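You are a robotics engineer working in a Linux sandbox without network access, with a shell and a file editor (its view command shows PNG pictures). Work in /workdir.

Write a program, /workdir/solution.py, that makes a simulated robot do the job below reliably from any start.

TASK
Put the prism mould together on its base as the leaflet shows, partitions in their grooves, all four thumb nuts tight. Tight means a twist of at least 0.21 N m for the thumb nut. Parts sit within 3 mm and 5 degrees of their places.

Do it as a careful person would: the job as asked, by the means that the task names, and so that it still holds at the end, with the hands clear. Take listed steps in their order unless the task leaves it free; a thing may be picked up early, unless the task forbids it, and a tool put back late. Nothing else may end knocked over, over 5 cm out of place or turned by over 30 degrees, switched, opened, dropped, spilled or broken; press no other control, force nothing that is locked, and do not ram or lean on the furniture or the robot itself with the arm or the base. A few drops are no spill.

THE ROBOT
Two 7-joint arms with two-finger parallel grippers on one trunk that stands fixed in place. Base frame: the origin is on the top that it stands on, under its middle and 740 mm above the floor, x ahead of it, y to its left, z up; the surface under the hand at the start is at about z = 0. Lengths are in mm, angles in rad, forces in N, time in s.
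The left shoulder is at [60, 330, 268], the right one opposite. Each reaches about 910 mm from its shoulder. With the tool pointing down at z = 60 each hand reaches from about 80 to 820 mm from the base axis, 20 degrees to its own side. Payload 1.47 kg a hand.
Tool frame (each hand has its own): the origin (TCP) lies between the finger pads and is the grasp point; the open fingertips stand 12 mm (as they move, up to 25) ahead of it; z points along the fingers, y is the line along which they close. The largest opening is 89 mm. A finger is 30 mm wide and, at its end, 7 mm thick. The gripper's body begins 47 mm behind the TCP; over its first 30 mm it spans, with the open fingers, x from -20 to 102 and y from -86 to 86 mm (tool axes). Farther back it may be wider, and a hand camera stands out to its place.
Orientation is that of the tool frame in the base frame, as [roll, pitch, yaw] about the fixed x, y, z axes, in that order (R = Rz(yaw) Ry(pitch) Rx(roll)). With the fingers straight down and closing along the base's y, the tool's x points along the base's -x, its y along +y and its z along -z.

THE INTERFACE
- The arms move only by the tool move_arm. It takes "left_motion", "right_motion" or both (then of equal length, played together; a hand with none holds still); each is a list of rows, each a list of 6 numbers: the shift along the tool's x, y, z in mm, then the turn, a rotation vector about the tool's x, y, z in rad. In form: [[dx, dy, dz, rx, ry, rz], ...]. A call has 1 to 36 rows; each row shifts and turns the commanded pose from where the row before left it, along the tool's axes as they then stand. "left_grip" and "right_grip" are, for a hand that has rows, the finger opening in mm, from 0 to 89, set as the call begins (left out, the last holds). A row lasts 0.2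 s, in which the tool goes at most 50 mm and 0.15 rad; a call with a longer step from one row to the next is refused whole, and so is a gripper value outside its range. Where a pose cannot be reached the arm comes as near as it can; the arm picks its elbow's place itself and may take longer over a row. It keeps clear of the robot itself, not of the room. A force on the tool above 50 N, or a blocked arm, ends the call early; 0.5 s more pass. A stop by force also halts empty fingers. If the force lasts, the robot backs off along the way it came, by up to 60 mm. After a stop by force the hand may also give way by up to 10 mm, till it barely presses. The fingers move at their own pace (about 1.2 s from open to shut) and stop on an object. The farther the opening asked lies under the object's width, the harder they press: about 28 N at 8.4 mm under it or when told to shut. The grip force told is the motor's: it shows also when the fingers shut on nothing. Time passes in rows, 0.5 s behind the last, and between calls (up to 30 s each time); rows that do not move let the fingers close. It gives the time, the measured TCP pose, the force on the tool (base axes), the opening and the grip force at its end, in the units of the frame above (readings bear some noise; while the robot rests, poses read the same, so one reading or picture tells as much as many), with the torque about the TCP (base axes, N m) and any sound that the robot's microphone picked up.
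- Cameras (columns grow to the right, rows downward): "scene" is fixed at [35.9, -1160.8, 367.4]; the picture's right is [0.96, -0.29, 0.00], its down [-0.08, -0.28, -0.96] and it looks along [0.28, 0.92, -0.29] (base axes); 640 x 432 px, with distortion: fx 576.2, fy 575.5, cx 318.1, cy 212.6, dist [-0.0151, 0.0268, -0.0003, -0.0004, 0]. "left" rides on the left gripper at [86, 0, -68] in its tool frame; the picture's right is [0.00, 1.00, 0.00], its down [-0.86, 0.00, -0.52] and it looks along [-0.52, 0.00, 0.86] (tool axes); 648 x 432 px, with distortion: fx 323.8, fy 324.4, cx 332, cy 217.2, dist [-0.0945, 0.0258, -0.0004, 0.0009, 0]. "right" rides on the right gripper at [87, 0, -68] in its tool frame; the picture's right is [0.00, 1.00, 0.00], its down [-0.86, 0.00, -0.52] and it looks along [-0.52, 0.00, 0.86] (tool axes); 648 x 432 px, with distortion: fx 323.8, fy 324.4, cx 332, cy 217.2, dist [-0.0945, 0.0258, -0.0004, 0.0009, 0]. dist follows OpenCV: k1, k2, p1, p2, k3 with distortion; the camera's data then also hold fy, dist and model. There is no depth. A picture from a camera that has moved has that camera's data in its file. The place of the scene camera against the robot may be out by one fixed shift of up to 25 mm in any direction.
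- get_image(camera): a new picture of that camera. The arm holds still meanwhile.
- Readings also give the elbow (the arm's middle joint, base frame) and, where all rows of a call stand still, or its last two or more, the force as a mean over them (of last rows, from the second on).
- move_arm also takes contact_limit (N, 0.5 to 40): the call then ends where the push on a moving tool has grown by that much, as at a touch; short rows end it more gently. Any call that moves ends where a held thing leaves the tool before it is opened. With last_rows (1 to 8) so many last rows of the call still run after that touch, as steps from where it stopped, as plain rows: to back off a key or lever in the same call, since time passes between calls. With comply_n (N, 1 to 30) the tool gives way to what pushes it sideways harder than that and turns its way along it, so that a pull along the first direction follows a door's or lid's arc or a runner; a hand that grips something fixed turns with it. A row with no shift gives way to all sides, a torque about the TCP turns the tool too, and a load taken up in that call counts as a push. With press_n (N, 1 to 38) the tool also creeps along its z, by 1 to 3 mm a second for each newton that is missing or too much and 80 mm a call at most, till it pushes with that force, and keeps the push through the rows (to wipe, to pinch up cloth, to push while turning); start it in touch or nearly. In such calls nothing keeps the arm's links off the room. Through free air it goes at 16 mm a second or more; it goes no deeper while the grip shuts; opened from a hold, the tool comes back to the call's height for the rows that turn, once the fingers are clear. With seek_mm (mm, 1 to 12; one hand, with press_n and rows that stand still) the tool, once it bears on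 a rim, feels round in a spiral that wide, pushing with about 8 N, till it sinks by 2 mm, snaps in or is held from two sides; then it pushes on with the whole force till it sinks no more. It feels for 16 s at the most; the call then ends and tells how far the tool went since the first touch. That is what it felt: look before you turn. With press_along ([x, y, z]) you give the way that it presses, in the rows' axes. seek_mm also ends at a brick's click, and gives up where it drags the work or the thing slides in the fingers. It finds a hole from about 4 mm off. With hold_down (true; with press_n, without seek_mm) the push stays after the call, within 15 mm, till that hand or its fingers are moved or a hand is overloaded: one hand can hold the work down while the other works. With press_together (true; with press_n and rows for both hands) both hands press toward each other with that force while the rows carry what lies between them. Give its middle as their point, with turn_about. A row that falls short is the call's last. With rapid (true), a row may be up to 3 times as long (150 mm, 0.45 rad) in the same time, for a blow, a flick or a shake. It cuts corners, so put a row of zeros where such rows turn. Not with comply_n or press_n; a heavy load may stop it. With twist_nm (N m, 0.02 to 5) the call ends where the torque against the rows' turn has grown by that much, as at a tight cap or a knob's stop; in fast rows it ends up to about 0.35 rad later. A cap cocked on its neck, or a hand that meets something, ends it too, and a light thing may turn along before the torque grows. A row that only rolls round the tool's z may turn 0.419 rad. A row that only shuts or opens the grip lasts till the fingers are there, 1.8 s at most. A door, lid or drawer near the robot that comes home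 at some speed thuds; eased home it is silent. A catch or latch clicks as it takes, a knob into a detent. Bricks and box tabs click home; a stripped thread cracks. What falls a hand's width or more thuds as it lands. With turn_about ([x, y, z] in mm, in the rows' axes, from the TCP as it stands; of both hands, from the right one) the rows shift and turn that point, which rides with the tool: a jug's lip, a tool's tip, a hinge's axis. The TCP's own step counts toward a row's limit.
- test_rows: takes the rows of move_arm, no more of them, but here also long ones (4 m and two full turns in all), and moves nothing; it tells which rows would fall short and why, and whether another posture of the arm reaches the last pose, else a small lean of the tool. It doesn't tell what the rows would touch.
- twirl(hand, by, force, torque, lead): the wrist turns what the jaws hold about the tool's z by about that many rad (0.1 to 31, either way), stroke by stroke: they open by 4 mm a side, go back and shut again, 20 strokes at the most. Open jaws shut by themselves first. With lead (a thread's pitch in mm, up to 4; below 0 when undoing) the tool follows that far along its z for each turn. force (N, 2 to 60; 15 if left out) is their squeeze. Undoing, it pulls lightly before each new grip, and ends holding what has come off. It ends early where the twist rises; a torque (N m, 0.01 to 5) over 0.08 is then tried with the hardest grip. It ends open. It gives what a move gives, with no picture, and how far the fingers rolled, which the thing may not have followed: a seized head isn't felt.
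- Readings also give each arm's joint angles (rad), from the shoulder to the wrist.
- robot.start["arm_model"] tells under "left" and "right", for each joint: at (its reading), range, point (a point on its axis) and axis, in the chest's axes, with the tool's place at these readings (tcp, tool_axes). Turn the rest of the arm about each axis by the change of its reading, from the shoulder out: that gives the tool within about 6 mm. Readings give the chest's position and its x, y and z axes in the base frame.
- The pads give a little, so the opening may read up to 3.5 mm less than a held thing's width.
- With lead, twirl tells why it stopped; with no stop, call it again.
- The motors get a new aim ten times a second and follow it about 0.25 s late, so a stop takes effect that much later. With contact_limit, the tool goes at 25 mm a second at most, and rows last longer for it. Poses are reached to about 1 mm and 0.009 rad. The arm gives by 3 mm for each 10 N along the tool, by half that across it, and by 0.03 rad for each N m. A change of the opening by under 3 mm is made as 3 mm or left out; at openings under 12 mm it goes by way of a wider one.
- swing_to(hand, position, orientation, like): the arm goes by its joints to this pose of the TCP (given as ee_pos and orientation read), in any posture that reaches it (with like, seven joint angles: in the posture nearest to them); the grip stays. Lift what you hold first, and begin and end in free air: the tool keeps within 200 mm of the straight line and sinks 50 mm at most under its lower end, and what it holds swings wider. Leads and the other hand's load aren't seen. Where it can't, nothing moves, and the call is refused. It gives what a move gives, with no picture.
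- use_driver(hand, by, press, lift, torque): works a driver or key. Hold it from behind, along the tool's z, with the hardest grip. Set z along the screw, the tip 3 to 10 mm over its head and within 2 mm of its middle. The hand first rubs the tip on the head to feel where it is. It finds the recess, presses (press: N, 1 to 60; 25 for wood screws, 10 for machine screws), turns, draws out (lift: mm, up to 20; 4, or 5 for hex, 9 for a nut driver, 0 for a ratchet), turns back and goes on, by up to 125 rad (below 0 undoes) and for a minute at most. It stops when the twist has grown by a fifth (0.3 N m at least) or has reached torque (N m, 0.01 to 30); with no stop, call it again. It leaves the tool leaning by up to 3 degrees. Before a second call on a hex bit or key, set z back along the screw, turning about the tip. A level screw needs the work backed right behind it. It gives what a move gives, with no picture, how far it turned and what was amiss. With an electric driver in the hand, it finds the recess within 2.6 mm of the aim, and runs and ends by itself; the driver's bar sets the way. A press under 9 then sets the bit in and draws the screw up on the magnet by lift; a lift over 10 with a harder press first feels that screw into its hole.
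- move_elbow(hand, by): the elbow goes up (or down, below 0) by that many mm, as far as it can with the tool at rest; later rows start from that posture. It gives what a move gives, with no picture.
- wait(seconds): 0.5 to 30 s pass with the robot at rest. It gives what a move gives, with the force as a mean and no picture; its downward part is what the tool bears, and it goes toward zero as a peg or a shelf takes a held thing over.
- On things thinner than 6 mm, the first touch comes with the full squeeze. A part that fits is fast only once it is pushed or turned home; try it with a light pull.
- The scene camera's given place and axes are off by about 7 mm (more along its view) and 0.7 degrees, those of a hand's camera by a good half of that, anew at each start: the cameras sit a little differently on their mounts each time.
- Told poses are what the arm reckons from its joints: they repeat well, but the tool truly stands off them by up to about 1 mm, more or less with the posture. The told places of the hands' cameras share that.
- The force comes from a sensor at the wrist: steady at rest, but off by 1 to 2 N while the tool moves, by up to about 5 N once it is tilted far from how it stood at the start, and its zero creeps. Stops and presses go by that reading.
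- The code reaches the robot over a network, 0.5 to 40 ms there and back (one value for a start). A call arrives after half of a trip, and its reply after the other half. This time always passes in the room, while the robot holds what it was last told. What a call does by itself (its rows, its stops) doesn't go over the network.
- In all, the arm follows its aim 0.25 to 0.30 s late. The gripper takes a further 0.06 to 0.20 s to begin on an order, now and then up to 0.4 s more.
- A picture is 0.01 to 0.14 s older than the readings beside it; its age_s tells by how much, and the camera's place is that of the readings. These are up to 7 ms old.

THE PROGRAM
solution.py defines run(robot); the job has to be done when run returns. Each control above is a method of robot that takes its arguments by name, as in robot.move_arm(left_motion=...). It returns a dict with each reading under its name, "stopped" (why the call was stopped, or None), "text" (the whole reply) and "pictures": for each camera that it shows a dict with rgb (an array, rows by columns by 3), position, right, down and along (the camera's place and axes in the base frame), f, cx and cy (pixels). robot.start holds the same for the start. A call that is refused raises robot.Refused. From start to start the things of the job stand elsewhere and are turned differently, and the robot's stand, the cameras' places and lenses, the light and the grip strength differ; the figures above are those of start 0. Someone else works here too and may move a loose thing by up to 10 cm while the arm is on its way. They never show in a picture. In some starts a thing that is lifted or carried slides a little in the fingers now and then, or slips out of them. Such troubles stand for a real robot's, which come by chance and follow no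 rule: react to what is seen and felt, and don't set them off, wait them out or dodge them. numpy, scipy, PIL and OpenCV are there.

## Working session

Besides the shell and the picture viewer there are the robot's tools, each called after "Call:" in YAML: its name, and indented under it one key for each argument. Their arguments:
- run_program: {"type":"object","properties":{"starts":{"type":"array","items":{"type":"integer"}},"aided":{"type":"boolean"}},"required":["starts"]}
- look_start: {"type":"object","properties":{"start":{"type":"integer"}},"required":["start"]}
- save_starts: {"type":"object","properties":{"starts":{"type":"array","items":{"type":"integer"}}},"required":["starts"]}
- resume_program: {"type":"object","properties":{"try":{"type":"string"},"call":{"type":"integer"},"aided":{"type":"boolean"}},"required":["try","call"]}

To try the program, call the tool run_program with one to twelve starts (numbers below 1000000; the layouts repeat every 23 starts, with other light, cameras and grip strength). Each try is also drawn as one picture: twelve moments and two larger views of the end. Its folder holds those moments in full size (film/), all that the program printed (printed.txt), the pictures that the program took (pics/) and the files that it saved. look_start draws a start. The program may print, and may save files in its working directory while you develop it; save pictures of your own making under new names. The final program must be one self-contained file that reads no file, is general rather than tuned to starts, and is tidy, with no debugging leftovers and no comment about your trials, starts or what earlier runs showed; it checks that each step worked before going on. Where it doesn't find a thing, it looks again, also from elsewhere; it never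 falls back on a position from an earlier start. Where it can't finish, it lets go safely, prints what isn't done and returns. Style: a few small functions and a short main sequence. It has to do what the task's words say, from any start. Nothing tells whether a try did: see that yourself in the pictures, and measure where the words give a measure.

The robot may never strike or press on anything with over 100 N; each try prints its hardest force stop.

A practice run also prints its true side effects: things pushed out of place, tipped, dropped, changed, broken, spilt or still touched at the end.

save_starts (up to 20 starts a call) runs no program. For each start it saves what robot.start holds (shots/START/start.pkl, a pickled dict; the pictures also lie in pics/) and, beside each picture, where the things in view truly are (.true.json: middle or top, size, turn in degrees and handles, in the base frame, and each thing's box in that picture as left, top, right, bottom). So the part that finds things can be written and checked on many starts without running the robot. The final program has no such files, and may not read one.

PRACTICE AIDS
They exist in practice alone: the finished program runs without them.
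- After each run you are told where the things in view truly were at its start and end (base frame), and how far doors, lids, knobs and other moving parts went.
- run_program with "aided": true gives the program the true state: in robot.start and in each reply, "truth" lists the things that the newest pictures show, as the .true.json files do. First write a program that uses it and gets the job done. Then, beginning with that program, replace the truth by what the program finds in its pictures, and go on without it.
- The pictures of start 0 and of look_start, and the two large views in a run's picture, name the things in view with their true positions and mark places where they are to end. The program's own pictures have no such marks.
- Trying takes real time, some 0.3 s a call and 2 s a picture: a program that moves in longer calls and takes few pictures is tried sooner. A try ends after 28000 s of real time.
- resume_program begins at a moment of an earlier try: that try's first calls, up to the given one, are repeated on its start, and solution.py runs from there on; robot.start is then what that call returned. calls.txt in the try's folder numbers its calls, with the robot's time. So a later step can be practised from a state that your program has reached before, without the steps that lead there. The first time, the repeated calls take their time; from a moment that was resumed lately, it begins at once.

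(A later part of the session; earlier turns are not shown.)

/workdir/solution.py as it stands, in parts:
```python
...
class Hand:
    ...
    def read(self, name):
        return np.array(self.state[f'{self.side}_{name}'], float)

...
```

View /workdir/v/a.png

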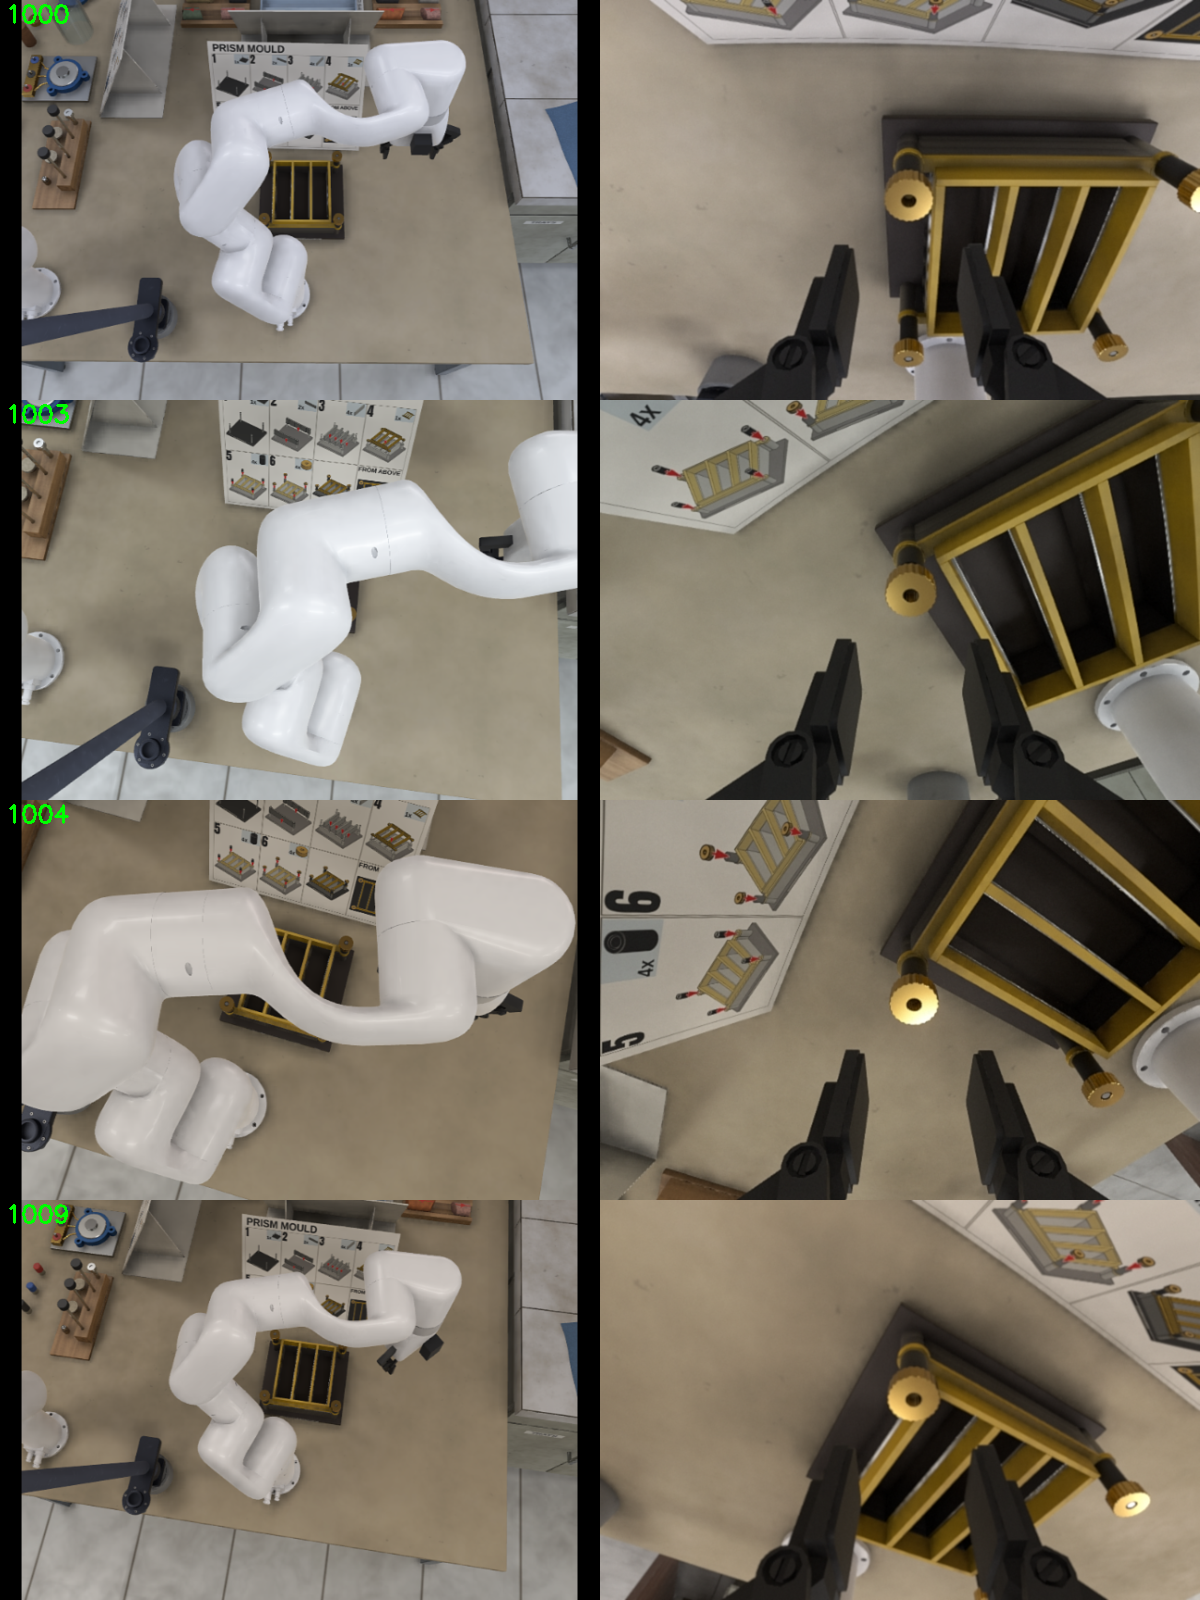

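Call:
run_program:
  starts: [1012,1013,1014,1015,1016,1017,1018,1019,1020,1021,1022,1025]

```text
start 1012: the program ran to its end; ended at 1402 s after 920 calls; force stops 0; side effects: none; picture: runs/049_start1012/film.png
truly, at the start (base frame, mm): grooved end plate middle [171.0, -157.0, 20.0], turned -88.0 degrees; grooved end plate middle [244.0, -36.0, 20.0], turned 82.0 degrees; mould partition middle [380.0, 31.0, 20.0], turned -94.0 degrees; mould partition middle [425.0, -41.0, 20.0], turned -85.0 degrees; mould partition middle [373.0, -86.0, 20.0], turned -96.0 degrees; mould partition middle [383.0, -137.0, 20.0], turned -95.0 degrees; filling hopper middle [338.0, -582.0, 13.0], turned -88.0 degrees; spacer sleeve middle [469.0, -567.0, 13.0], turned -101.0 degrees; spacer sleeve middle [550.0, -549.0, 13.0], turned -77.0 degrees; spacer sleeve middle [499.0, -618.0, 13.0], turned -89.0 degrees; spacer sleeve middle [511.0, -559.0, 13.0], turned -96.0 degrees; thumb nut middle [86.0, -440.0, 8.0], turned -81.0 degrees; thumb nut middle [178.0, -566.0, 8.0], turned -58.0 degrees; thumb nut middle [182.0, -489.0, 8.0], turned -69.0 degrees; thumb nut middle [85.0, -597.0, 8.0], turned -112.0 degrees; leaflet middle [579.0, -300.0, 133.0], turned -90.0 degrees
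truly, at the end (base frame, mm): grooved end plate middle [224.0, -320.0, 35.0], turned -90.0 degrees; grooved end plate middle [396.0, -320.0, 35.0], turned 90.0 degrees; mould partition middle [310.0, -245.0, 35.0], turned -90.0 degrees; mould partition middle [310.0, -295.0, 35.0], turned -90.0 degrees; mould partition middle [309.0, -345.0, 35.0], turned -90.0 degrees; mould partition middle [311.0, -395.0, 35.0], turned -90.0 degrees; filling hopper middle [310.0, -320.0, 68.0], turned -90.0 degrees; spacer sleeve middle [223.0, -224.0, 74.0], turned -41.0 degrees; spacer sleeve middle [397.0, -224.0, 74.0], turned 82.0 degrees; spacer sleeve middle [223.0, -416.0, 74.0], turned -89.0 degrees; spacer sleeve middle [395.0, -416.0, 74.0], turned -46.0 degrees; thumb nut middle [396.0, -224.0, 95.0], turned 6.0 degrees; thumb nut middle [224.0, -416.0, 95.0], turned -32.0 degrees; thumb nut middle [224.0, -224.0, 95.0], turned 13.0 degrees; thumb nut middle [396.0, -416.0, 95.0], turned -56.0 degrees; tie bolt middle [360.0, 343.0, 98.0], turned -90.0 degrees
The mould is together and its four thumb nuts are tight.

start 1013: the program ran to its end; ended at 1474 s after 995 calls; force stops 0; side effects: none; picture: runs/049_start1013/film.png
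truly, at the start (base frame, mm): mould partition middle [360.0, -14.0, 20.0], turned -94.0 degrees; mould partition middle [372.0, -85.0, 20.0], turned -100.0 degrees; mould partition middle [381.0, -141.0, 20.0], turned -89.0 degrees; mould partition middle [376.0, -184.0, 20.0], turned -92.0 degrees; filling hopper middle [324.0, -665.0, 13.0], turned -95.0 degrees; spacer sleeve middle [481.0, -607.0, 13.0], turned -87.0 degrees; spacer sleeve middle [506.0, -682.0, 13.0], turned -95.0 degrees; spacer sleeve middle [481.0, -749.0, 13.0], turned -90.0 degrees; spacer sleeve middle [539.0, -596.0, 13.0], turned -65.0 degrees; thumb nut middle [137.0, -503.0, 8.0], turned -127.0 degrees; thumb nut middle [79.0, -515.0, 8.0], turned -121.0 degrees; thumb nut middle [175.0, -665.0, 8.0], turned -111.0 degrees; thumb nut middle [70.0, -625.0, 8.0], turned -118.0 degrees; tie bolt middle [480.0, 293.0, 98.0], turned -90.0 degrees; tie bolt middle [420.0, 293.0, 98.0], turned -90.0 degrees; tie bolt middle [360.0, 293.0, 98.0], turned -90.0 degrees
truly, at the end (base frame, mm): grooved end plate middle [396.0, -370.0, 35.0], turned 90.0 degrees; grooved end plate middle [223.0, -370.0, 35.0], turned -90.0 degrees; mould partition middle [310.0, -296.0, 35.0], turned -90.0 degrees; mould partition middle [310.0, -345.0, 35.0], turned -90.0 degrees; mould partition middle [309.0, -445.0, 35.0], turned -90.0 degrees; mould partition middle [309.0, -395.0, 35.0], turned -90.0 degrees; filling hopper middle [310.0, -371.0, 68.0], turned -90.0 degrees; spacer sleeve middle [224.0, -274.0, 74.0], turned -57.0 degrees; spacer sleeve middle [224.0, -467.0, 74.0], turned -97.0 degrees; spacer sleeve middle [396.0, -466.0, 74.0], turned -60.0 degrees; spacer sleeve middle [396.0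, -274.0, 74.0], turned 85.0 degrees; thumb nut middle [224.0, -274.0, 95.0], turned -51.0 degrees; thumb nut middle [396.0, -274.0, 95.0], turned -36.0 degrees; thumb nut middle [224.0, -466.0, 95.0], turned -88.0 degrees; thumb nut middle [396.0, -466.0, 95.0], turned -63.0 degrees; tie bolt middle [360.0, 293.0, 98.0], turned -90.0 degrees
Setback: the right hand was stopped on its way (out of reach).
Setback: the fingers missed the hopper.
The mould is together and its four thumb nuts are tight.

start 1014: the program ran to its end; ended at 1423 s after 931 calls; force stops 0; side effects: none; picture: runs/049_start1014/film.png
truly, at the start (base frame, mm): grooved end plate middle [175.0, -68.0, 20.0], turned -88.0 degrees; grooved end plate middle [226.0, -47.0, 20.0], turned 86.0 degrees; mould partition middle [399.0, 56.0, 20.0], turned -99.0 degrees; mould partition middle [392.0, -26.0, 20.0], turned -86.0 degrees; mould partition middle [349.0, -102.0, 20.0], turned -87.0 degrees; mould partition middle [369.0, -159.0, 20.0], turned -97.0 degrees; filling hopper middle [334.0, -591.0, 13.0], turned -85.0 degrees; spacer sleeve middle [483.0, -507.0, 13.0], turned -97.0 degrees; spacer sleeve middle [520.0, -519.0, 13.0], turned -96.0 degrees; spacer sleeve middle [504.0, -676.0, 13.0], turned -117.0 degrees; spacer sleeve middle [531.0, -588.0, 13.0], turned -71.0 degrees; thumb nut middle [165.0, -450.0, 8.0], turned -104.0 degrees; thumb nut middle [119.0, -548.0, 8.0], turned -107.0 degrees; thumb nut middle [184.0, -628.0, 8.0], turned -90.0 degrees; thumb nut middle [151.0, -709.0, 8.0], turned -95.0 degrees; leaflet middle [568.0, -267.0, 133.0], turned -91.0 degrees
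truly, at the end (base frame, mm): grooved end plate middle [224.0, -320.0, 35.0], turned -90.0 degrees; grooved end plate middle [396.0, -320.0, 35.0], turned 90.0 degrees; mould partition middle [310.0, -245.0, 35.0], turned -90.0 degrees; mould partition middle [310.0, -345.0, 35.0], turned -90.0 degrees; mould partition middle [310.0, -395.0, 35.0], turned -90.0 degrees; mould partition middle [310.0, -295.0, 35.0], turned 90.0 degrees; filling hopper middle [310.0, -320.0, 68.0], turned -90.0 degrees; spacer sleeve middle [224.0, -225.0, 74.0], turned -36.0 degrees; spacer sleeve middle [224.0, -417.0, 74.0], turned -97.0 degrees; spacer sleeve middle [396.0, -224.0, 74.0], turned -56.0 degrees; spacer sleeve middle [396.0, -415.0, 74.0], turned -37.0 degrees; thumb nut middle [396.0, -416.0, 95.0], turned -77.0 degrees; thumb nut middle [224.0, -224.0, 95.0], turned -25.0 degrees; thumb nut middle [224.0, -416.0, 95.0], turned -63.0 degrees; thumb nut middle [396.0, -224.0, 95.0], turned -9.0 degrees; tie bolt middle [420.0, 343.0, 98.0], turned -90.0 degrees
The mould is together and its four thumb nuts are tight.

start 1015: the program ran to its end; ended at 1403 s after 932 calls; force stops 0; side effects: none; picture: runs/049_start1015/film.png
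truly, at the start (base frame, mm): grooved end plate middle [137.0, -144.0, 20.0], turned -73.0 degrees; grooved end plate middle [218.0, -70.0, 20.0], turned 89.0 degrees; mould partition middle [341.0, -33.0, 20.0], turned -91.0 degrees; mould partition middle [413.0, -82.0, 20.0], turned -82.0 degrees; mould partition middle [331.0, -146.0, 20.0], turned -97.0 degrees; mould partition middle [361.0, -201.0, 20.0], turned -77.0 degrees; filling hopper middle [329.0, -618.0, 13.0], turned -94.0 degrees; spacer sleeve middle [465.0, -590.0, 13.0], turned -78.0 degrees; spacer sleeve middle [600.0, -605.0, 13.0], turned -116.0 degrees; spacer sleeve middle [570.0, -680.0, 13.0], turned -111.0 degrees; spacer sleeve middle [530.0, -656.0, 13.0], turned -75.0 degrees; thumb nut middle [174.0, -535.0, 8.0], turned -82.0 degrees; thumb nut middle [103.0, -533.0, 8.0], turned -73.0 degrees; thumb nut middle [89.0, -639.0, 8.0], turned -83.0 degrees; thumb nut middle [145.0, -749.0, 8.0], turned -89.0 degrees; leaflet middle [561.0, -346.0, 133.0], turned -92.0 degrees
truly, at the end (base frame, mm): grooved end plate middle [223.0, -370.0, 35.0], turned -90.0 degrees; grooved end plate middle [396.0, -370.0, 35.0], turned 90.0 degrees; mould partition middle [310.0, -295.0, 35.0], turned -90.0 degrees; mould partition middle [309.0, -345.0, 35.0], turned -90.0 degrees; mould partition middle [309.0, -395.0, 35.0], turned -90.0 degrees; mould partition middle [309.0, -445.0, 35.0], turned -90.0 degrees; filling hopper middle [310.0, -371.0, 68.0], turned -90.0 degrees; spacer sleeve middle [223.0, -274.0, 74.0], turned -17.0 degrees; spacer sleeve middle [396.0, -275.0, 74.0], turned -86.0 degrees; spacer sleeve middle [396.0, -467.0, 74.0], turned -50.0 degrees; spacer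 sleeve middle [225.0, -466.0, 74.0], turned -11.0 degrees; thumb nut middle [224.0, -274.0, 95.0], turned 4.0 degrees; thumb nut middle [224.0, -466.0, 95.0], turned -19.0 degrees; thumb nut middle [396.0, -466.0, 95.0], turned -25.0 degrees; thumb nut middle [396.0, -274.0, 95.0], turned -4.0 degrees; tie bolt middle [360.0, 293.0, 98.0], turned -90.0 degrees
The mould is together and its four thumb nuts are tight.

start 1016: the program ran to its end; ended at 1348 s after 909 calls; force stops 0; side effects: none; picture: runs/049_start1016/film.png
truly, at the start (base frame, mm): grooved end plate middle [159.0, -135.0, 20.0], turned -80.0 degrees; grooved end plate middle [228.0, -119.0, 20.0], turned 89.0 degrees; mould partition middle [435.0, -3.0, 20.0], turned -62.0 degrees; mould partition middle [447.0, -86.0, 20.0], turned -92.0 degrees; mould partition middle [367.0, -153.0, 20.0], turned -90.0 degrees; mould partition middle [365.0, -201.0, 20.0], turned -78.0 degrees; filling hopper middle [326.0, -628.0, 13.0], turned -98.0 degrees; spacer sleeve middle [480.0, -590.0, 13.0], turned -94.0 degrees; spacer sleeve middle [493.0, -643.0, 13.0], turned -95.0 degrees; spacer sleeve middle [542.0, -706.0, 13.0], turned -124.0 degrees; spacer sleeve middle [532.0, -593.0, 13.0], turned -102.0 degrees; thumb nut middle [178.0, -540.0, 8.0], turned -96.0 degrees; thumb nut middle [65.0, -543.0, 8.0], turned -104.0 degrees; thumb nut middle [147.0, -640.0, 8.0], turned -82.0 degrees; thumb nut middle [77.0, -598.0, 8.0], turned -109.0 degrees; leaflet middle [569.0, -341.0, 133.0], turned -88.0 degrees
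truly, at the end (base frame, mm): grooved end plate middle [396.0, -369.0, 35.0], turned 90.0 degrees; grooved end plate middle [223.0, -370.0, 35.0], turned -90.0 degrees; mould partition middle [310.0, -345.0, 35.0], turned -90.0 degrees; mould partition middle [310.0, -295.0, 35.0], turned -90.0 degrees; mould partition middle [309.0, -394.0, 35.0], turned -90.0 degrees; mould partition middle [309.0, -445.0, 35.0], turned -90.0 degrees; filling hopper middle [310.0, -370.0, 68.0], turned -90.0 degrees; spacer sleeve middle [224.0, -273.0, 74.0], turned -65.0 degrees; spacer sleeve middle [224.0, -467.0, 74.0], turned -96.0 degrees; spacer sleeve middle [396.0, -466.0, 74.0], turned -93.0 degrees; spacer sleeve middle [396.0, -275.0, 74.0], turned -97.0 degrees; thumb nut middle [224.0, -274.0, 95.0], turned -16.0 degrees; thumb nut middle [396.0, -274.0, 95.0], turned -19.0 degrees; thumb nut middle [224.0, -466.0, 95.0], turned -55.0 degrees; thumb nut middle [396.0, -466.0, 95.0], turned -51.0 degrees; tie bolt middle [360.0, 293.0, 98.0], turned -90.0 degrees
The mould is together and its four thumb nuts are tight.

start 1017: the program ran to its end; ended at 1660 s after 1076 calls; force stops 0; side effects: none; picture: runs/049_start1017/film.png
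truly, at the start (base frame, mm): grooved end plate middle [231.0, 1.0, 20.0], turned 77.0 degrees; mould partition middle [390.0, 72.0, 20.0], turned -90.0 degrees; mould partition middle [454.0, 27.0, 20.0], turned -93.0 degrees; mould partition middle [362.0, -15.0, 20.0], turned -83.0 degrees; mould partition middle [382.0, -64.0, 20.0], turned -95.0 degrees; filling hopper middle [332.0, -518.0, 13.0], turned -91.0 degrees; spacer sleeve middle [475.0, -503.0, 13.0], turned -93.0 degrees; spacer sleeve middle [467.0, -558.0, 13.0], turned -105.0 degrees; spacer sleeve middle [546.0, -594.0, 13.0], turned -64.0 degrees; spacer sleeve middle [567.0, -495.0, 13.0], turned -96.0 degrees; thumb nut middle [140.0, -432.0, 8.0], turned -98.0 degrees; thumb nut middle [159.0, -512.0, 8.0], turned -76.0 degrees; thumb nut middle [132.0, -583.0, 8.0], turned -97.0 degrees; thumb nut middle [68.0, -542.0, 8.0], turned -53.0 degrees; leaflet middle [579.0, -250.0, 133.0], turned -90.0 degrees; mould base middle [310.0, -270.0, 51.0], turned -90.0 degrees
truly, at the end (base frame, mm): grooved end plate middle [224.0, -270.0, 35.0], turned -90.0 degrees; grooved end plate middle [397.0, -270.0, 35.0], turned 90.0 degrees; mould partition middle [310.0, -195.0, 35.0], turned -90.0 degrees; mould partition middle [309.0, -245.0, 35.0], turned -90.0 degrees; mould partition middle [310.0, -295.0, 35.0], turned -90.0 degrees; mould partition middle [310.0, -345.0, 35.0], turned -90.0 degrees; filling hopper middle [310.0, -271.0, 68.0], turned -90.0 degrees; spacer sleeve middle [225.0, -174.0, 74.0], turned -34.0 degrees; spacer sleeve middle [224.0, -367.0, 74.0], turned -75.0 degrees; spacer sleeve middle [395.0, -366.0, 74.0], turned -36.0 degrees; spacer sleeve middle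 [396.0, -174.0, 74.0], turned 52.0 degrees; thumb nut middle [396.0, -366.0, 95.0], turned -102.0 degrees; thumb nut middle [224.0, -174.0, 95.0], turned 38.0 degrees; thumb nut middle [224.0, -366.0, 95.0], turned -44.0 degrees; thumb nut middle [396.0, -174.0, 95.0], turned 64.0 degrees; tie bolt middle [420.0, 393.0, 98.0], turned -90.0 degrees
Setback: the end plate slipped out of the fingers.
Setback: the end plate slipped out of the fingers.
Setback: the partition slipped out of the fingers.
The mould is together and its four thumb nuts are tight.

start 1018: the program ran to its end; ended at 1545 s after 1024 calls; force stops 0; side effects: none; picture: runs/049_start1018/film.png
truly, at the start (base frame, mm): grooved end plate middle [170.0, -81.0, 20.0], turned -83.0 degrees; grooved end plate middle [228.0, -96.0, 20.0], turned 93.0 degrees; mould partition middle [406.0, -28.0, 20.0], turned -107.0 degrees; mould partition middle [345.0, -89.0, 20.0], turned -90.0 degrees; mould partition middle [373.0, -146.0, 20.0], turned -98.0 degrees; mould partition middle [362.0, -205.0, 20.0], turned -98.0 degrees; filling hopper middle [330.0, -639.0, 13.0], turned -97.0 degrees; spacer sleeve middle [476.0, -603.0, 13.0], turned -89.0 degrees; spacer sleeve middle [472.0, -640.0, 13.0], turned -97.0 degrees; spacer sleeve middle [528.0, -690.0, 13.0], turned -121.0 degrees; spacer sleeve middle [559.0, -624.0, 13.0], turned -113.0 degrees; thumb nut middle [166.0, -485.0, 8.0], turned -66.0 degrees; thumb nut middle [76.0, -529.0, 8.0], turned -75.0 degrees; thumb nut middle [67.0, -619.0, 8.0], turned -84.0 degrees; thumb nut middle [59.0, -685.0, 8.0], turned -123.0 degrees; leaflet middle [571.0, -366.0, 133.0], turned -91.0 degrees
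truly, at the end (base frame, mm): grooved end plate middle [223.0, -370.0, 35.0], turned -90.0 degrees; grooved end plate middle [396.0, -371.0, 35.0], turned 90.0 degrees; mould partition middle [309.0, -295.0, 35.0], turned -90.0 degrees; mould partition middle [309.0, -395.0, 35.0], turned -90.0 degrees; mould partition middle [309.0, -445.0, 35.0], turned -90.0 degrees; mould partition middle [309.0, -345.0, 35.0], turned 90.0 degrees; filling hopper middle [309.0, -371.0, 68.0], turned -90.0 degrees; spacer sleeve middle [224.0, -274.0, 74.0], turned -59.0 degrees; spacer sleeve middle [223.0, -466.0, 74.0], turned -98.0 degrees; spacer sleeve middle [396.0, -466.0, 74.0], turned -127.0 degrees; spacer sleeve middle [397.0, -274.0, 74.0], turned 38.0 degrees; thumb nut middle [224.0, -466.0, 95.0], turned -42.0 degrees; thumb nut middle [224.0, -274.0, 95.0], turned 41.0 degrees; thumb nut middle [396.0, -274.0, 95.0], turned -21.0 degrees; thumb nut middle [396.0, -466.0, 95.0], turned -58.0 degrees; tie bolt middle [360.0, 293.0, 98.0], turned -90.0 degrees
Setback: the thumb nut slipped out of the fingers.
The mould is together and its four thumb nuts are tight.

start 1019: the program ran to its end; ended at 1583 s after 1034 calls; force stops 0; side effects: none; picture: runs/049_start1019/film.png
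truly, at the start (base frame, mm): grooved end plate middle [135.0, -114.0, 20.0], turned -62.0 degrees; grooved end plate middle [248.0, -130.0, 20.0], turned 84.0 degrees; mould partition middle [435.0, -7.0, 20.0], turned -86.0 degrees; mould partition middle [422.0, -78.0, 20.0], turned -96.0 degrees; mould partition middle [369.0, -147.0, 20.0], turned -87.0 degrees; mould partition middle [374.0, -200.0, 20.0], turned -89.0 degrees; filling hopper middle [323.0, -678.0, 13.0], turned -91.0 degrees; spacer sleeve middle [392.0, -540.0, 13.0], turned -117.0 degrees; spacer sleeve middle [537.0, -640.0, 13.0], turned -75.0 degrees; spacer sleeve middle [509.0, -718.0, 13.0], turned -102.0 degrees; spacer sleeve middle [483.0, -624.0, 13.0], turned -122.0 degrees; thumb nut middle [100.0, -511.0, 8.0], turned -113.0 degrees; thumb nut middle [164.0, -546.0, 8.0], turned -85.0 degrees; thumb nut middle [109.0, -586.0, 8.0], turned -88.0 degrees; thumb nut middle [124.0, -735.0, 8.0], turned -54.0 degrees; tie bolt middle [480.0, 293.0, 98.0], turned -90.0 degrees
truly, at the end (base frame, mm): grooved end plate middle [224.0, -370.0, 35.0], turned -90.0 degrees; grooved end plate middle [397.0, -370.0, 35.0], turned 90.0 degrees; mould partition middle [310.0, -295.0, 35.0], turned -90.0 degrees; mould partition middle [311.0, -345.0, 35.0], turned -90.0 degrees; mould partition middle [310.0, -445.0, 35.0], turned -90.0 degrees; mould partition middle [310.0, -395.0, 35.0], turned -90.0 degrees; filling hopper middle [310.0, -370.0, 68.0], turned -90.0 degrees; spacer sleeve middle [224.0, -275.0, 74.0], turned -58.0 degrees; spacer sleeve middle [396.0, -467.0, 74.0], turned -46.0 degrees; spacer sleeve middle [396.0, -275.0, 74.0], turned -45.0 degrees; spacer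 sleeve middle [224.0, -466.0, 74.0], turned -64.0 degrees; thumb nut middle [224.0, -466.0, 95.0], turned -89.0 degrees; thumb nut middle [224.0, -274.0, 95.0], turned -14.0 degrees; thumb nut middle [396.0, -274.0, 95.0], turned -95.0 degrees; thumb nut middle [396.0, -466.0, 95.0], turned 1.0 degrees; tie bolt middle [360.0, 293.0, 98.0], turned -90.0 degrees
Setback: the end plate slipped out of the fingers.
Setback: the thumb nut slipped out of the fingers.
The mould is together and its four thumb nuts are tight.

start 1020: the program ran to its end; ended at 1424 s after 945 calls; force stops 0; side effects: none; picture: runs/049_start1020/film.png
truly, at the start (base frame, mm): mould partition middle [368.0, -10.0, 20.0], turned -73.0 degrees; mould partition middle [479.0, -86.0, 20.0], turned -98.0 degrees; mould partition middle [368.0, -135.0, 20.0], turned -90.0 degrees; mould partition middle [376.0, -184.0, 20.0], turned -96.0 degrees; filling hopper middle [315.0, -623.0, 13.0], turned -88.0 degrees; spacer sleeve middle [449.0, -609.0, 13.0], turned -96.0 degrees; spacer sleeve middle [589.0, -612.0, 13.0], turned -81.0 degrees; spacer sleeve middle [504.0, -722.0, 13.0], turned -95.0 degrees; spacer sleeve middle [461.0, -664.0, 13.0], turned -112.0 degrees; thumb nut middle [146.0, -489.0, 8.0], turned -96.0 degrees; thumb nut middle [79.0, -550.0, 8.0], turned -63.0 degrees; thumb nut middle [153.0, -622.0, 8.0], turned -123.0 degrees; thumb nut middle [87.0, -727.0, 8.0], turned -62.0 degrees; tie bolt middle [480.0, 293.0, 98.0], turned -90.0 degrees; tie bolt middle [420.0, 293.0, 98.0], turned -90.0 degrees; tie bolt middle [360.0, 293.0, 98.0], turned -90.0 degrees
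truly, at the end (base frame, mm): grooved end plate middle [396.0, -370.0, 35.0], turned 90.0 degrees; grooved end plate middle [223.0, -370.0, 35.0], turned -90.0 degrees; mould partition middle [309.0, -345.0, 35.0], turned -90.0 degrees; mould partition middle [309.0, -295.0, 35.0], turned 90.0 degrees; mould partition middle [309.0, -394.0, 35.0], turned -90.0 degrees; mould partition middle [309.0, -445.0, 35.0], turned -90.0 degrees; filling hopper middle [310.0, -371.0, 68.0], turned -90.0 degrees; spacer sleeve middle [224.0, -275.0, 74.0], turned -37.0 degrees; spacer sleeve middle [397.0, -274.0, 74.0], turned -54.0 degrees; spacer sleeve middle [396.0, -466.0, 74.0], turned -66.0 degrees; spacer sleeve middle [224.0, -465.0, 74.0], turned -83.0 degrees; thumb nut middle [396.0, -466.0, 95.0], turned -70.0 degrees; thumb nut middle [224.0, -274.0, 95.0], turned 51.0 degrees; thumb nut middle [224.0, -466.0, 95.0], turned -97.0 degrees; thumb nut middle [396.0, -274.0, 95.0], turned 20.0 degrees; tie bolt middle [420.0, 293.0, 98.0], turned -90.0 degrees
Setback: the fingers missed the sleeve.
The mould is together and its four thumb nuts are tight.

start 1021: the program ran to its end; ended at 1387 s after 909 calls; force stops 0; side effects: none; picture: runs/049_start1021/film.png
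truly, at the start (base frame, mm): grooved end plate middle [204.0, -17.0, 20.0], turned -88.0 degrees; grooved end plate middle [253.0, -16.0, 20.0], turned 92.0 degrees; mould partition middle [376.0, 39.0, 20.0], turned -107.0 degrees; mould partition middle [388.0, -30.0, 20.0], turned -93.0 degrees; mould partition middle [324.0, -173.0, 20.0], turned -93.0 degrees; mould partition middle [364.0, -101.0, 20.0], turned -82.0 degrees; filling hopper middle [316.0, -569.0, 13.0], turned -89.0 degrees; spacer sleeve middle [440.0, -506.0, 13.0], turned -90.0 degrees; spacer sleeve middle [481.0, -603.0, 13.0], turned -112.0 degrees; spacer sleeve middle [592.0, -568.0, 13.0], turned -98.0 degrees; spacer sleeve middle [462.0, -558.0, 13.0], turned -77.0 degrees; thumb nut middle [132.0, -511.0, 8.0], turned -56.0 degrees; thumb nut middle [134.0, -566.0, 8.0], turned -77.0 degrees; thumb nut middle [84.0, -597.0, 8.0], turned -77.0 degrees; thumb nut middle [166.0, -642.0, 8.0], turned -57.0 degrees; leaflet middle [570.0, -300.0, 133.0], turned -91.0 degrees
truly, at the end (base frame, mm): grooved end plate middle [223.0, -320.0, 35.0], turned -90.0 degrees; grooved end plate middle [396.0, -320.0, 35.0], turned 90.0 degrees; mould partition middle [309.0, -295.0, 35.0], turned -90.0 degrees; mould partition middle [309.0, -345.0, 35.0], turned -90.0 degrees; mould partition middle [310.0, -245.0, 35.0], turned -90.0 degrees; mould partition middle [310.0, -395.0, 35.0], turned -90.0 degrees; filling hopper middle [310.0, -320.0, 68.0], turned -90.0 degrees; spacer sleeve middle [224.0, -224.0, 74.0], turned 4.0 degrees; spacer sleeve middle [396.0, -416.0, 74.0], turned -79.0 degrees; spacer sleeve middle [396.0, -225.0, 74.0], turned 49.0 degrees; spacer sleeve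 middle [225.0, -416.0, 74.0], turned -54.0 degrees; thumb nut middle [224.0, -416.0, 95.0], turned -32.0 degrees; thumb nut middle [224.0, -224.0, 95.0], turned 8.0 degrees; thumb nut middle [396.0, -224.0, 95.0], turned 39.0 degrees; thumb nut middle [396.0, -416.0, 95.0], turned -2.0 degrees; tie bolt middle [360.0, 343.0, 98.0], turned -90.0 degrees
The mould is together and its four thumb nuts are tight.

start 1022: the program ran to its end; ended at 1402 s after 940 calls; force stops 0; side effects: none; picture: runs/049_start1022/film.png
truly, at the start (base frame, mm): grooved end plate middle [90.0, -177.0, 20.0], turned -59.0 degrees; grooved end plate middle [241.0, -65.0, 20.0], turned 81.0 degrees; mould partition middle [387.0, -43.0, 20.0], turned -95.0 degrees; mould partition middle [368.0, -93.0, 20.0], turned -97.0 degrees; mould partition middle [367.0, -142.0, 20.0], turned -93.0 degrees; mould partition middle [361.0, -212.0, 20.0], turned -96.0 degrees; filling hopper middle [330.0, -681.0, 13.0], turned -92.0 degrees; spacer sleeve middle [400.0, -531.0, 13.0], turned -94.0 degrees; spacer sleeve middle [471.0, -653.0, 13.0], turned -76.0 degrees; spacer sleeve middle [515.0, -670.0, 13.0], turned -99.0 degrees; spacer sleeve middle [553.0, -605.0, 13.0], turned -100.0 degrees; thumb nut middle [142.0, -556.0, 8.0], turned -125.0 degrees; thumb nut middle [194.0, -527.0, 8.0], turned -94.0 degrees; thumb nut middle [67.0, -592.0, 8.0], turned -79.0 degrees; thumb nut middle [80.0, -672.0, 8.0], turned -74.0 degrees; tie bolt middle [480.0, 293.0, 98.0], turned -90.0 degrees
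truly, at the end (base frame, mm): grooved end plate middle [396.0, -370.0, 35.0], turned 90.0 degrees; grooved end plate middle [224.0, -370.0, 35.0], turned -90.0 degrees; mould partition middle [310.0, -345.0, 35.0], turned -90.0 degrees; mould partition middle [310.0, -395.0, 35.0], turned -90.0 degrees; mould partition middle [310.0, -445.0, 35.0], turned -90.0 degrees; mould partition middle [309.0, -295.0, 35.0], turned 90.0 degrees; filling hopper middle [310.0, -371.0, 68.0], turned -90.0 degrees; spacer sleeve middle [224.0, -273.0, 74.0], turned -37.0 degrees; spacer sleeve middle [224.0, -466.0, 74.0], turned -13.0 degrees; spacer sleeve middle [396.0, -465.0, 74.0], turned -71.0 degrees; spacer sleeve middle [395.0, -274.0, 74.0], turned 49.0 degrees; thumb nut middle [224.0, -466.0, 95.0], turned -107.0 degrees; thumb nut middle [224.0, -274.0, 95.0], turned -11.0 degrees; thumb nut middle [396.0, -466.0, 95.0], turned -21.0 degrees; thumb nut middle [396.0, -274.0, 95.0], turned 9.0 degrees; tie bolt middle [360.0, 293.0, 98.0], turned -90.0 degrees
The mould is together and its four thumb nuts are tight.

start 1025: the program ran to its end; ended at 1560 s after 1003 calls; force stops 0; side effects: none; picture: runs/049_start1025/film.png
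truly, at the start (base frame, mm): grooved end plate middle [725.0, 323.0, 20.0], turned 160.0 degrees; grooved end plate middle [774.0, 214.0, 20.0], turned -17.0 degrees; mould partition middle [868.0, -5.0, 20.0], turned 162.0 degrees; mould partition middle [810.0, 49.0, 20.0], turned -178.0 degrees; mould partition middle [681.0, 49.0, 20.0], turned -179.0 degrees; mould partition middle [713.0, 19.0, 20.0], turned -178.0 degrees; filling hopper middle [255.0, 61.0, 13.0], turned 179.0 degrees; spacer sleeve middle [291.0, -69.0, 13.0], turned -178.0 degrees; spacer sleeve middle [254.0, -130.0, 13.0], turned 175.0 degrees; spacer sleeve middle [249.0, -172.0, 13.0], turned -149.0 degrees; spacer sleeve middle [248.0, -77.0, 13.0], turned 180.0 degrees; thumb nut middle [486.0, 242.0, 8.0], turned -174.0 degrees; thumb nut middle [400.0, 323.0, 8.0], turned 163.0 degrees; thumb nut middle [308.0, 196.0, 8.0], turned -154.0 degrees; thumb nut middle [188.0, 285.0, 8.0], turned 150.0 degrees; leaflet middle [553.0, -170.0, 133.0], turned -177.0 degrees
truly, at the end (base frame, mm): grooved end plate middle [530.0, 176.0, 35.0], turned 180.0 degrees; grooved end plate middle [530.0, 4.0, 35.0], turned 0.0 degrees; mould partition middle [456.0, 91.0, 35.0], turned 180.0 degrees; mould partition middle [506.0, 89.0, 35.0], turned 180.0 degrees; mould partition middle [555.0, 89.0, 35.0], turned -180.0 degrees; mould partition middle [605.0, 89.0, 35.0], turned -180.0 degrees; filling hopper middle [530.0, 90.0, 68.0], turned 180.0 degrees; spacer sleeve middle [434.0, 5.0, 74.0], turned -148.0 degrees; spacer sleeve middle [626.0, 175.0, 74.0], turned 143.0 degrees; spacer sleeve middle [435.0, 176.0, 74.0], turned -53.0 degrees; spacer sleeve middle [626.0, 4.0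, 74.0], turned -145.0 degrees; thumb nut middle [434.0, 4.0, 95.0], turned 150.0 degrees; thumb nut middle [626.0, 4.0, 95.0], turned 114.0 degrees; thumb nut middle [626.0, 176.0, 95.0], turned -158.0 degrees; thumb nut middle [434.0, 176.0, 95.0], turned 174.0 degrees; long basalt piece middle [244.0, -600.0, 26.0], turned 0.0 degrees
The mould is together and its four thumb nuts are tight.
```

```bash
cd /workdir && cmp solution.py old/solution_048.py && echo identical && python3 -c "import ast;ast.parse(open('solution.py').read());print('parses')" && wc -l solution.py && grep -n "open(\|pickle\|truth\|imwrite\|\.save(" solution.py; sed -n '/^def run/,$p' solution.py
```

```text
identical
parses
1682 solution.py
def run(robot):
    job = Job(robot)
    try:
        job.get_bearings()
        for shape, seat in SEATS:
            job.mount(shape, seat)
            if shape is NUT:
                job.tighten(job.mould[-1])
        print('The mould is together and its four thumb nuts are tight.')
    except (Trouble, robot.Refused) as trouble:
        left = [shape.name for shape, _ in SEATS[len(job.mould[1:]):]]
        print(f'Not done: {trouble}. Parts not mounted: {", ".join(left) or "none"}.')
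    finally:
        job.stand_back()
```

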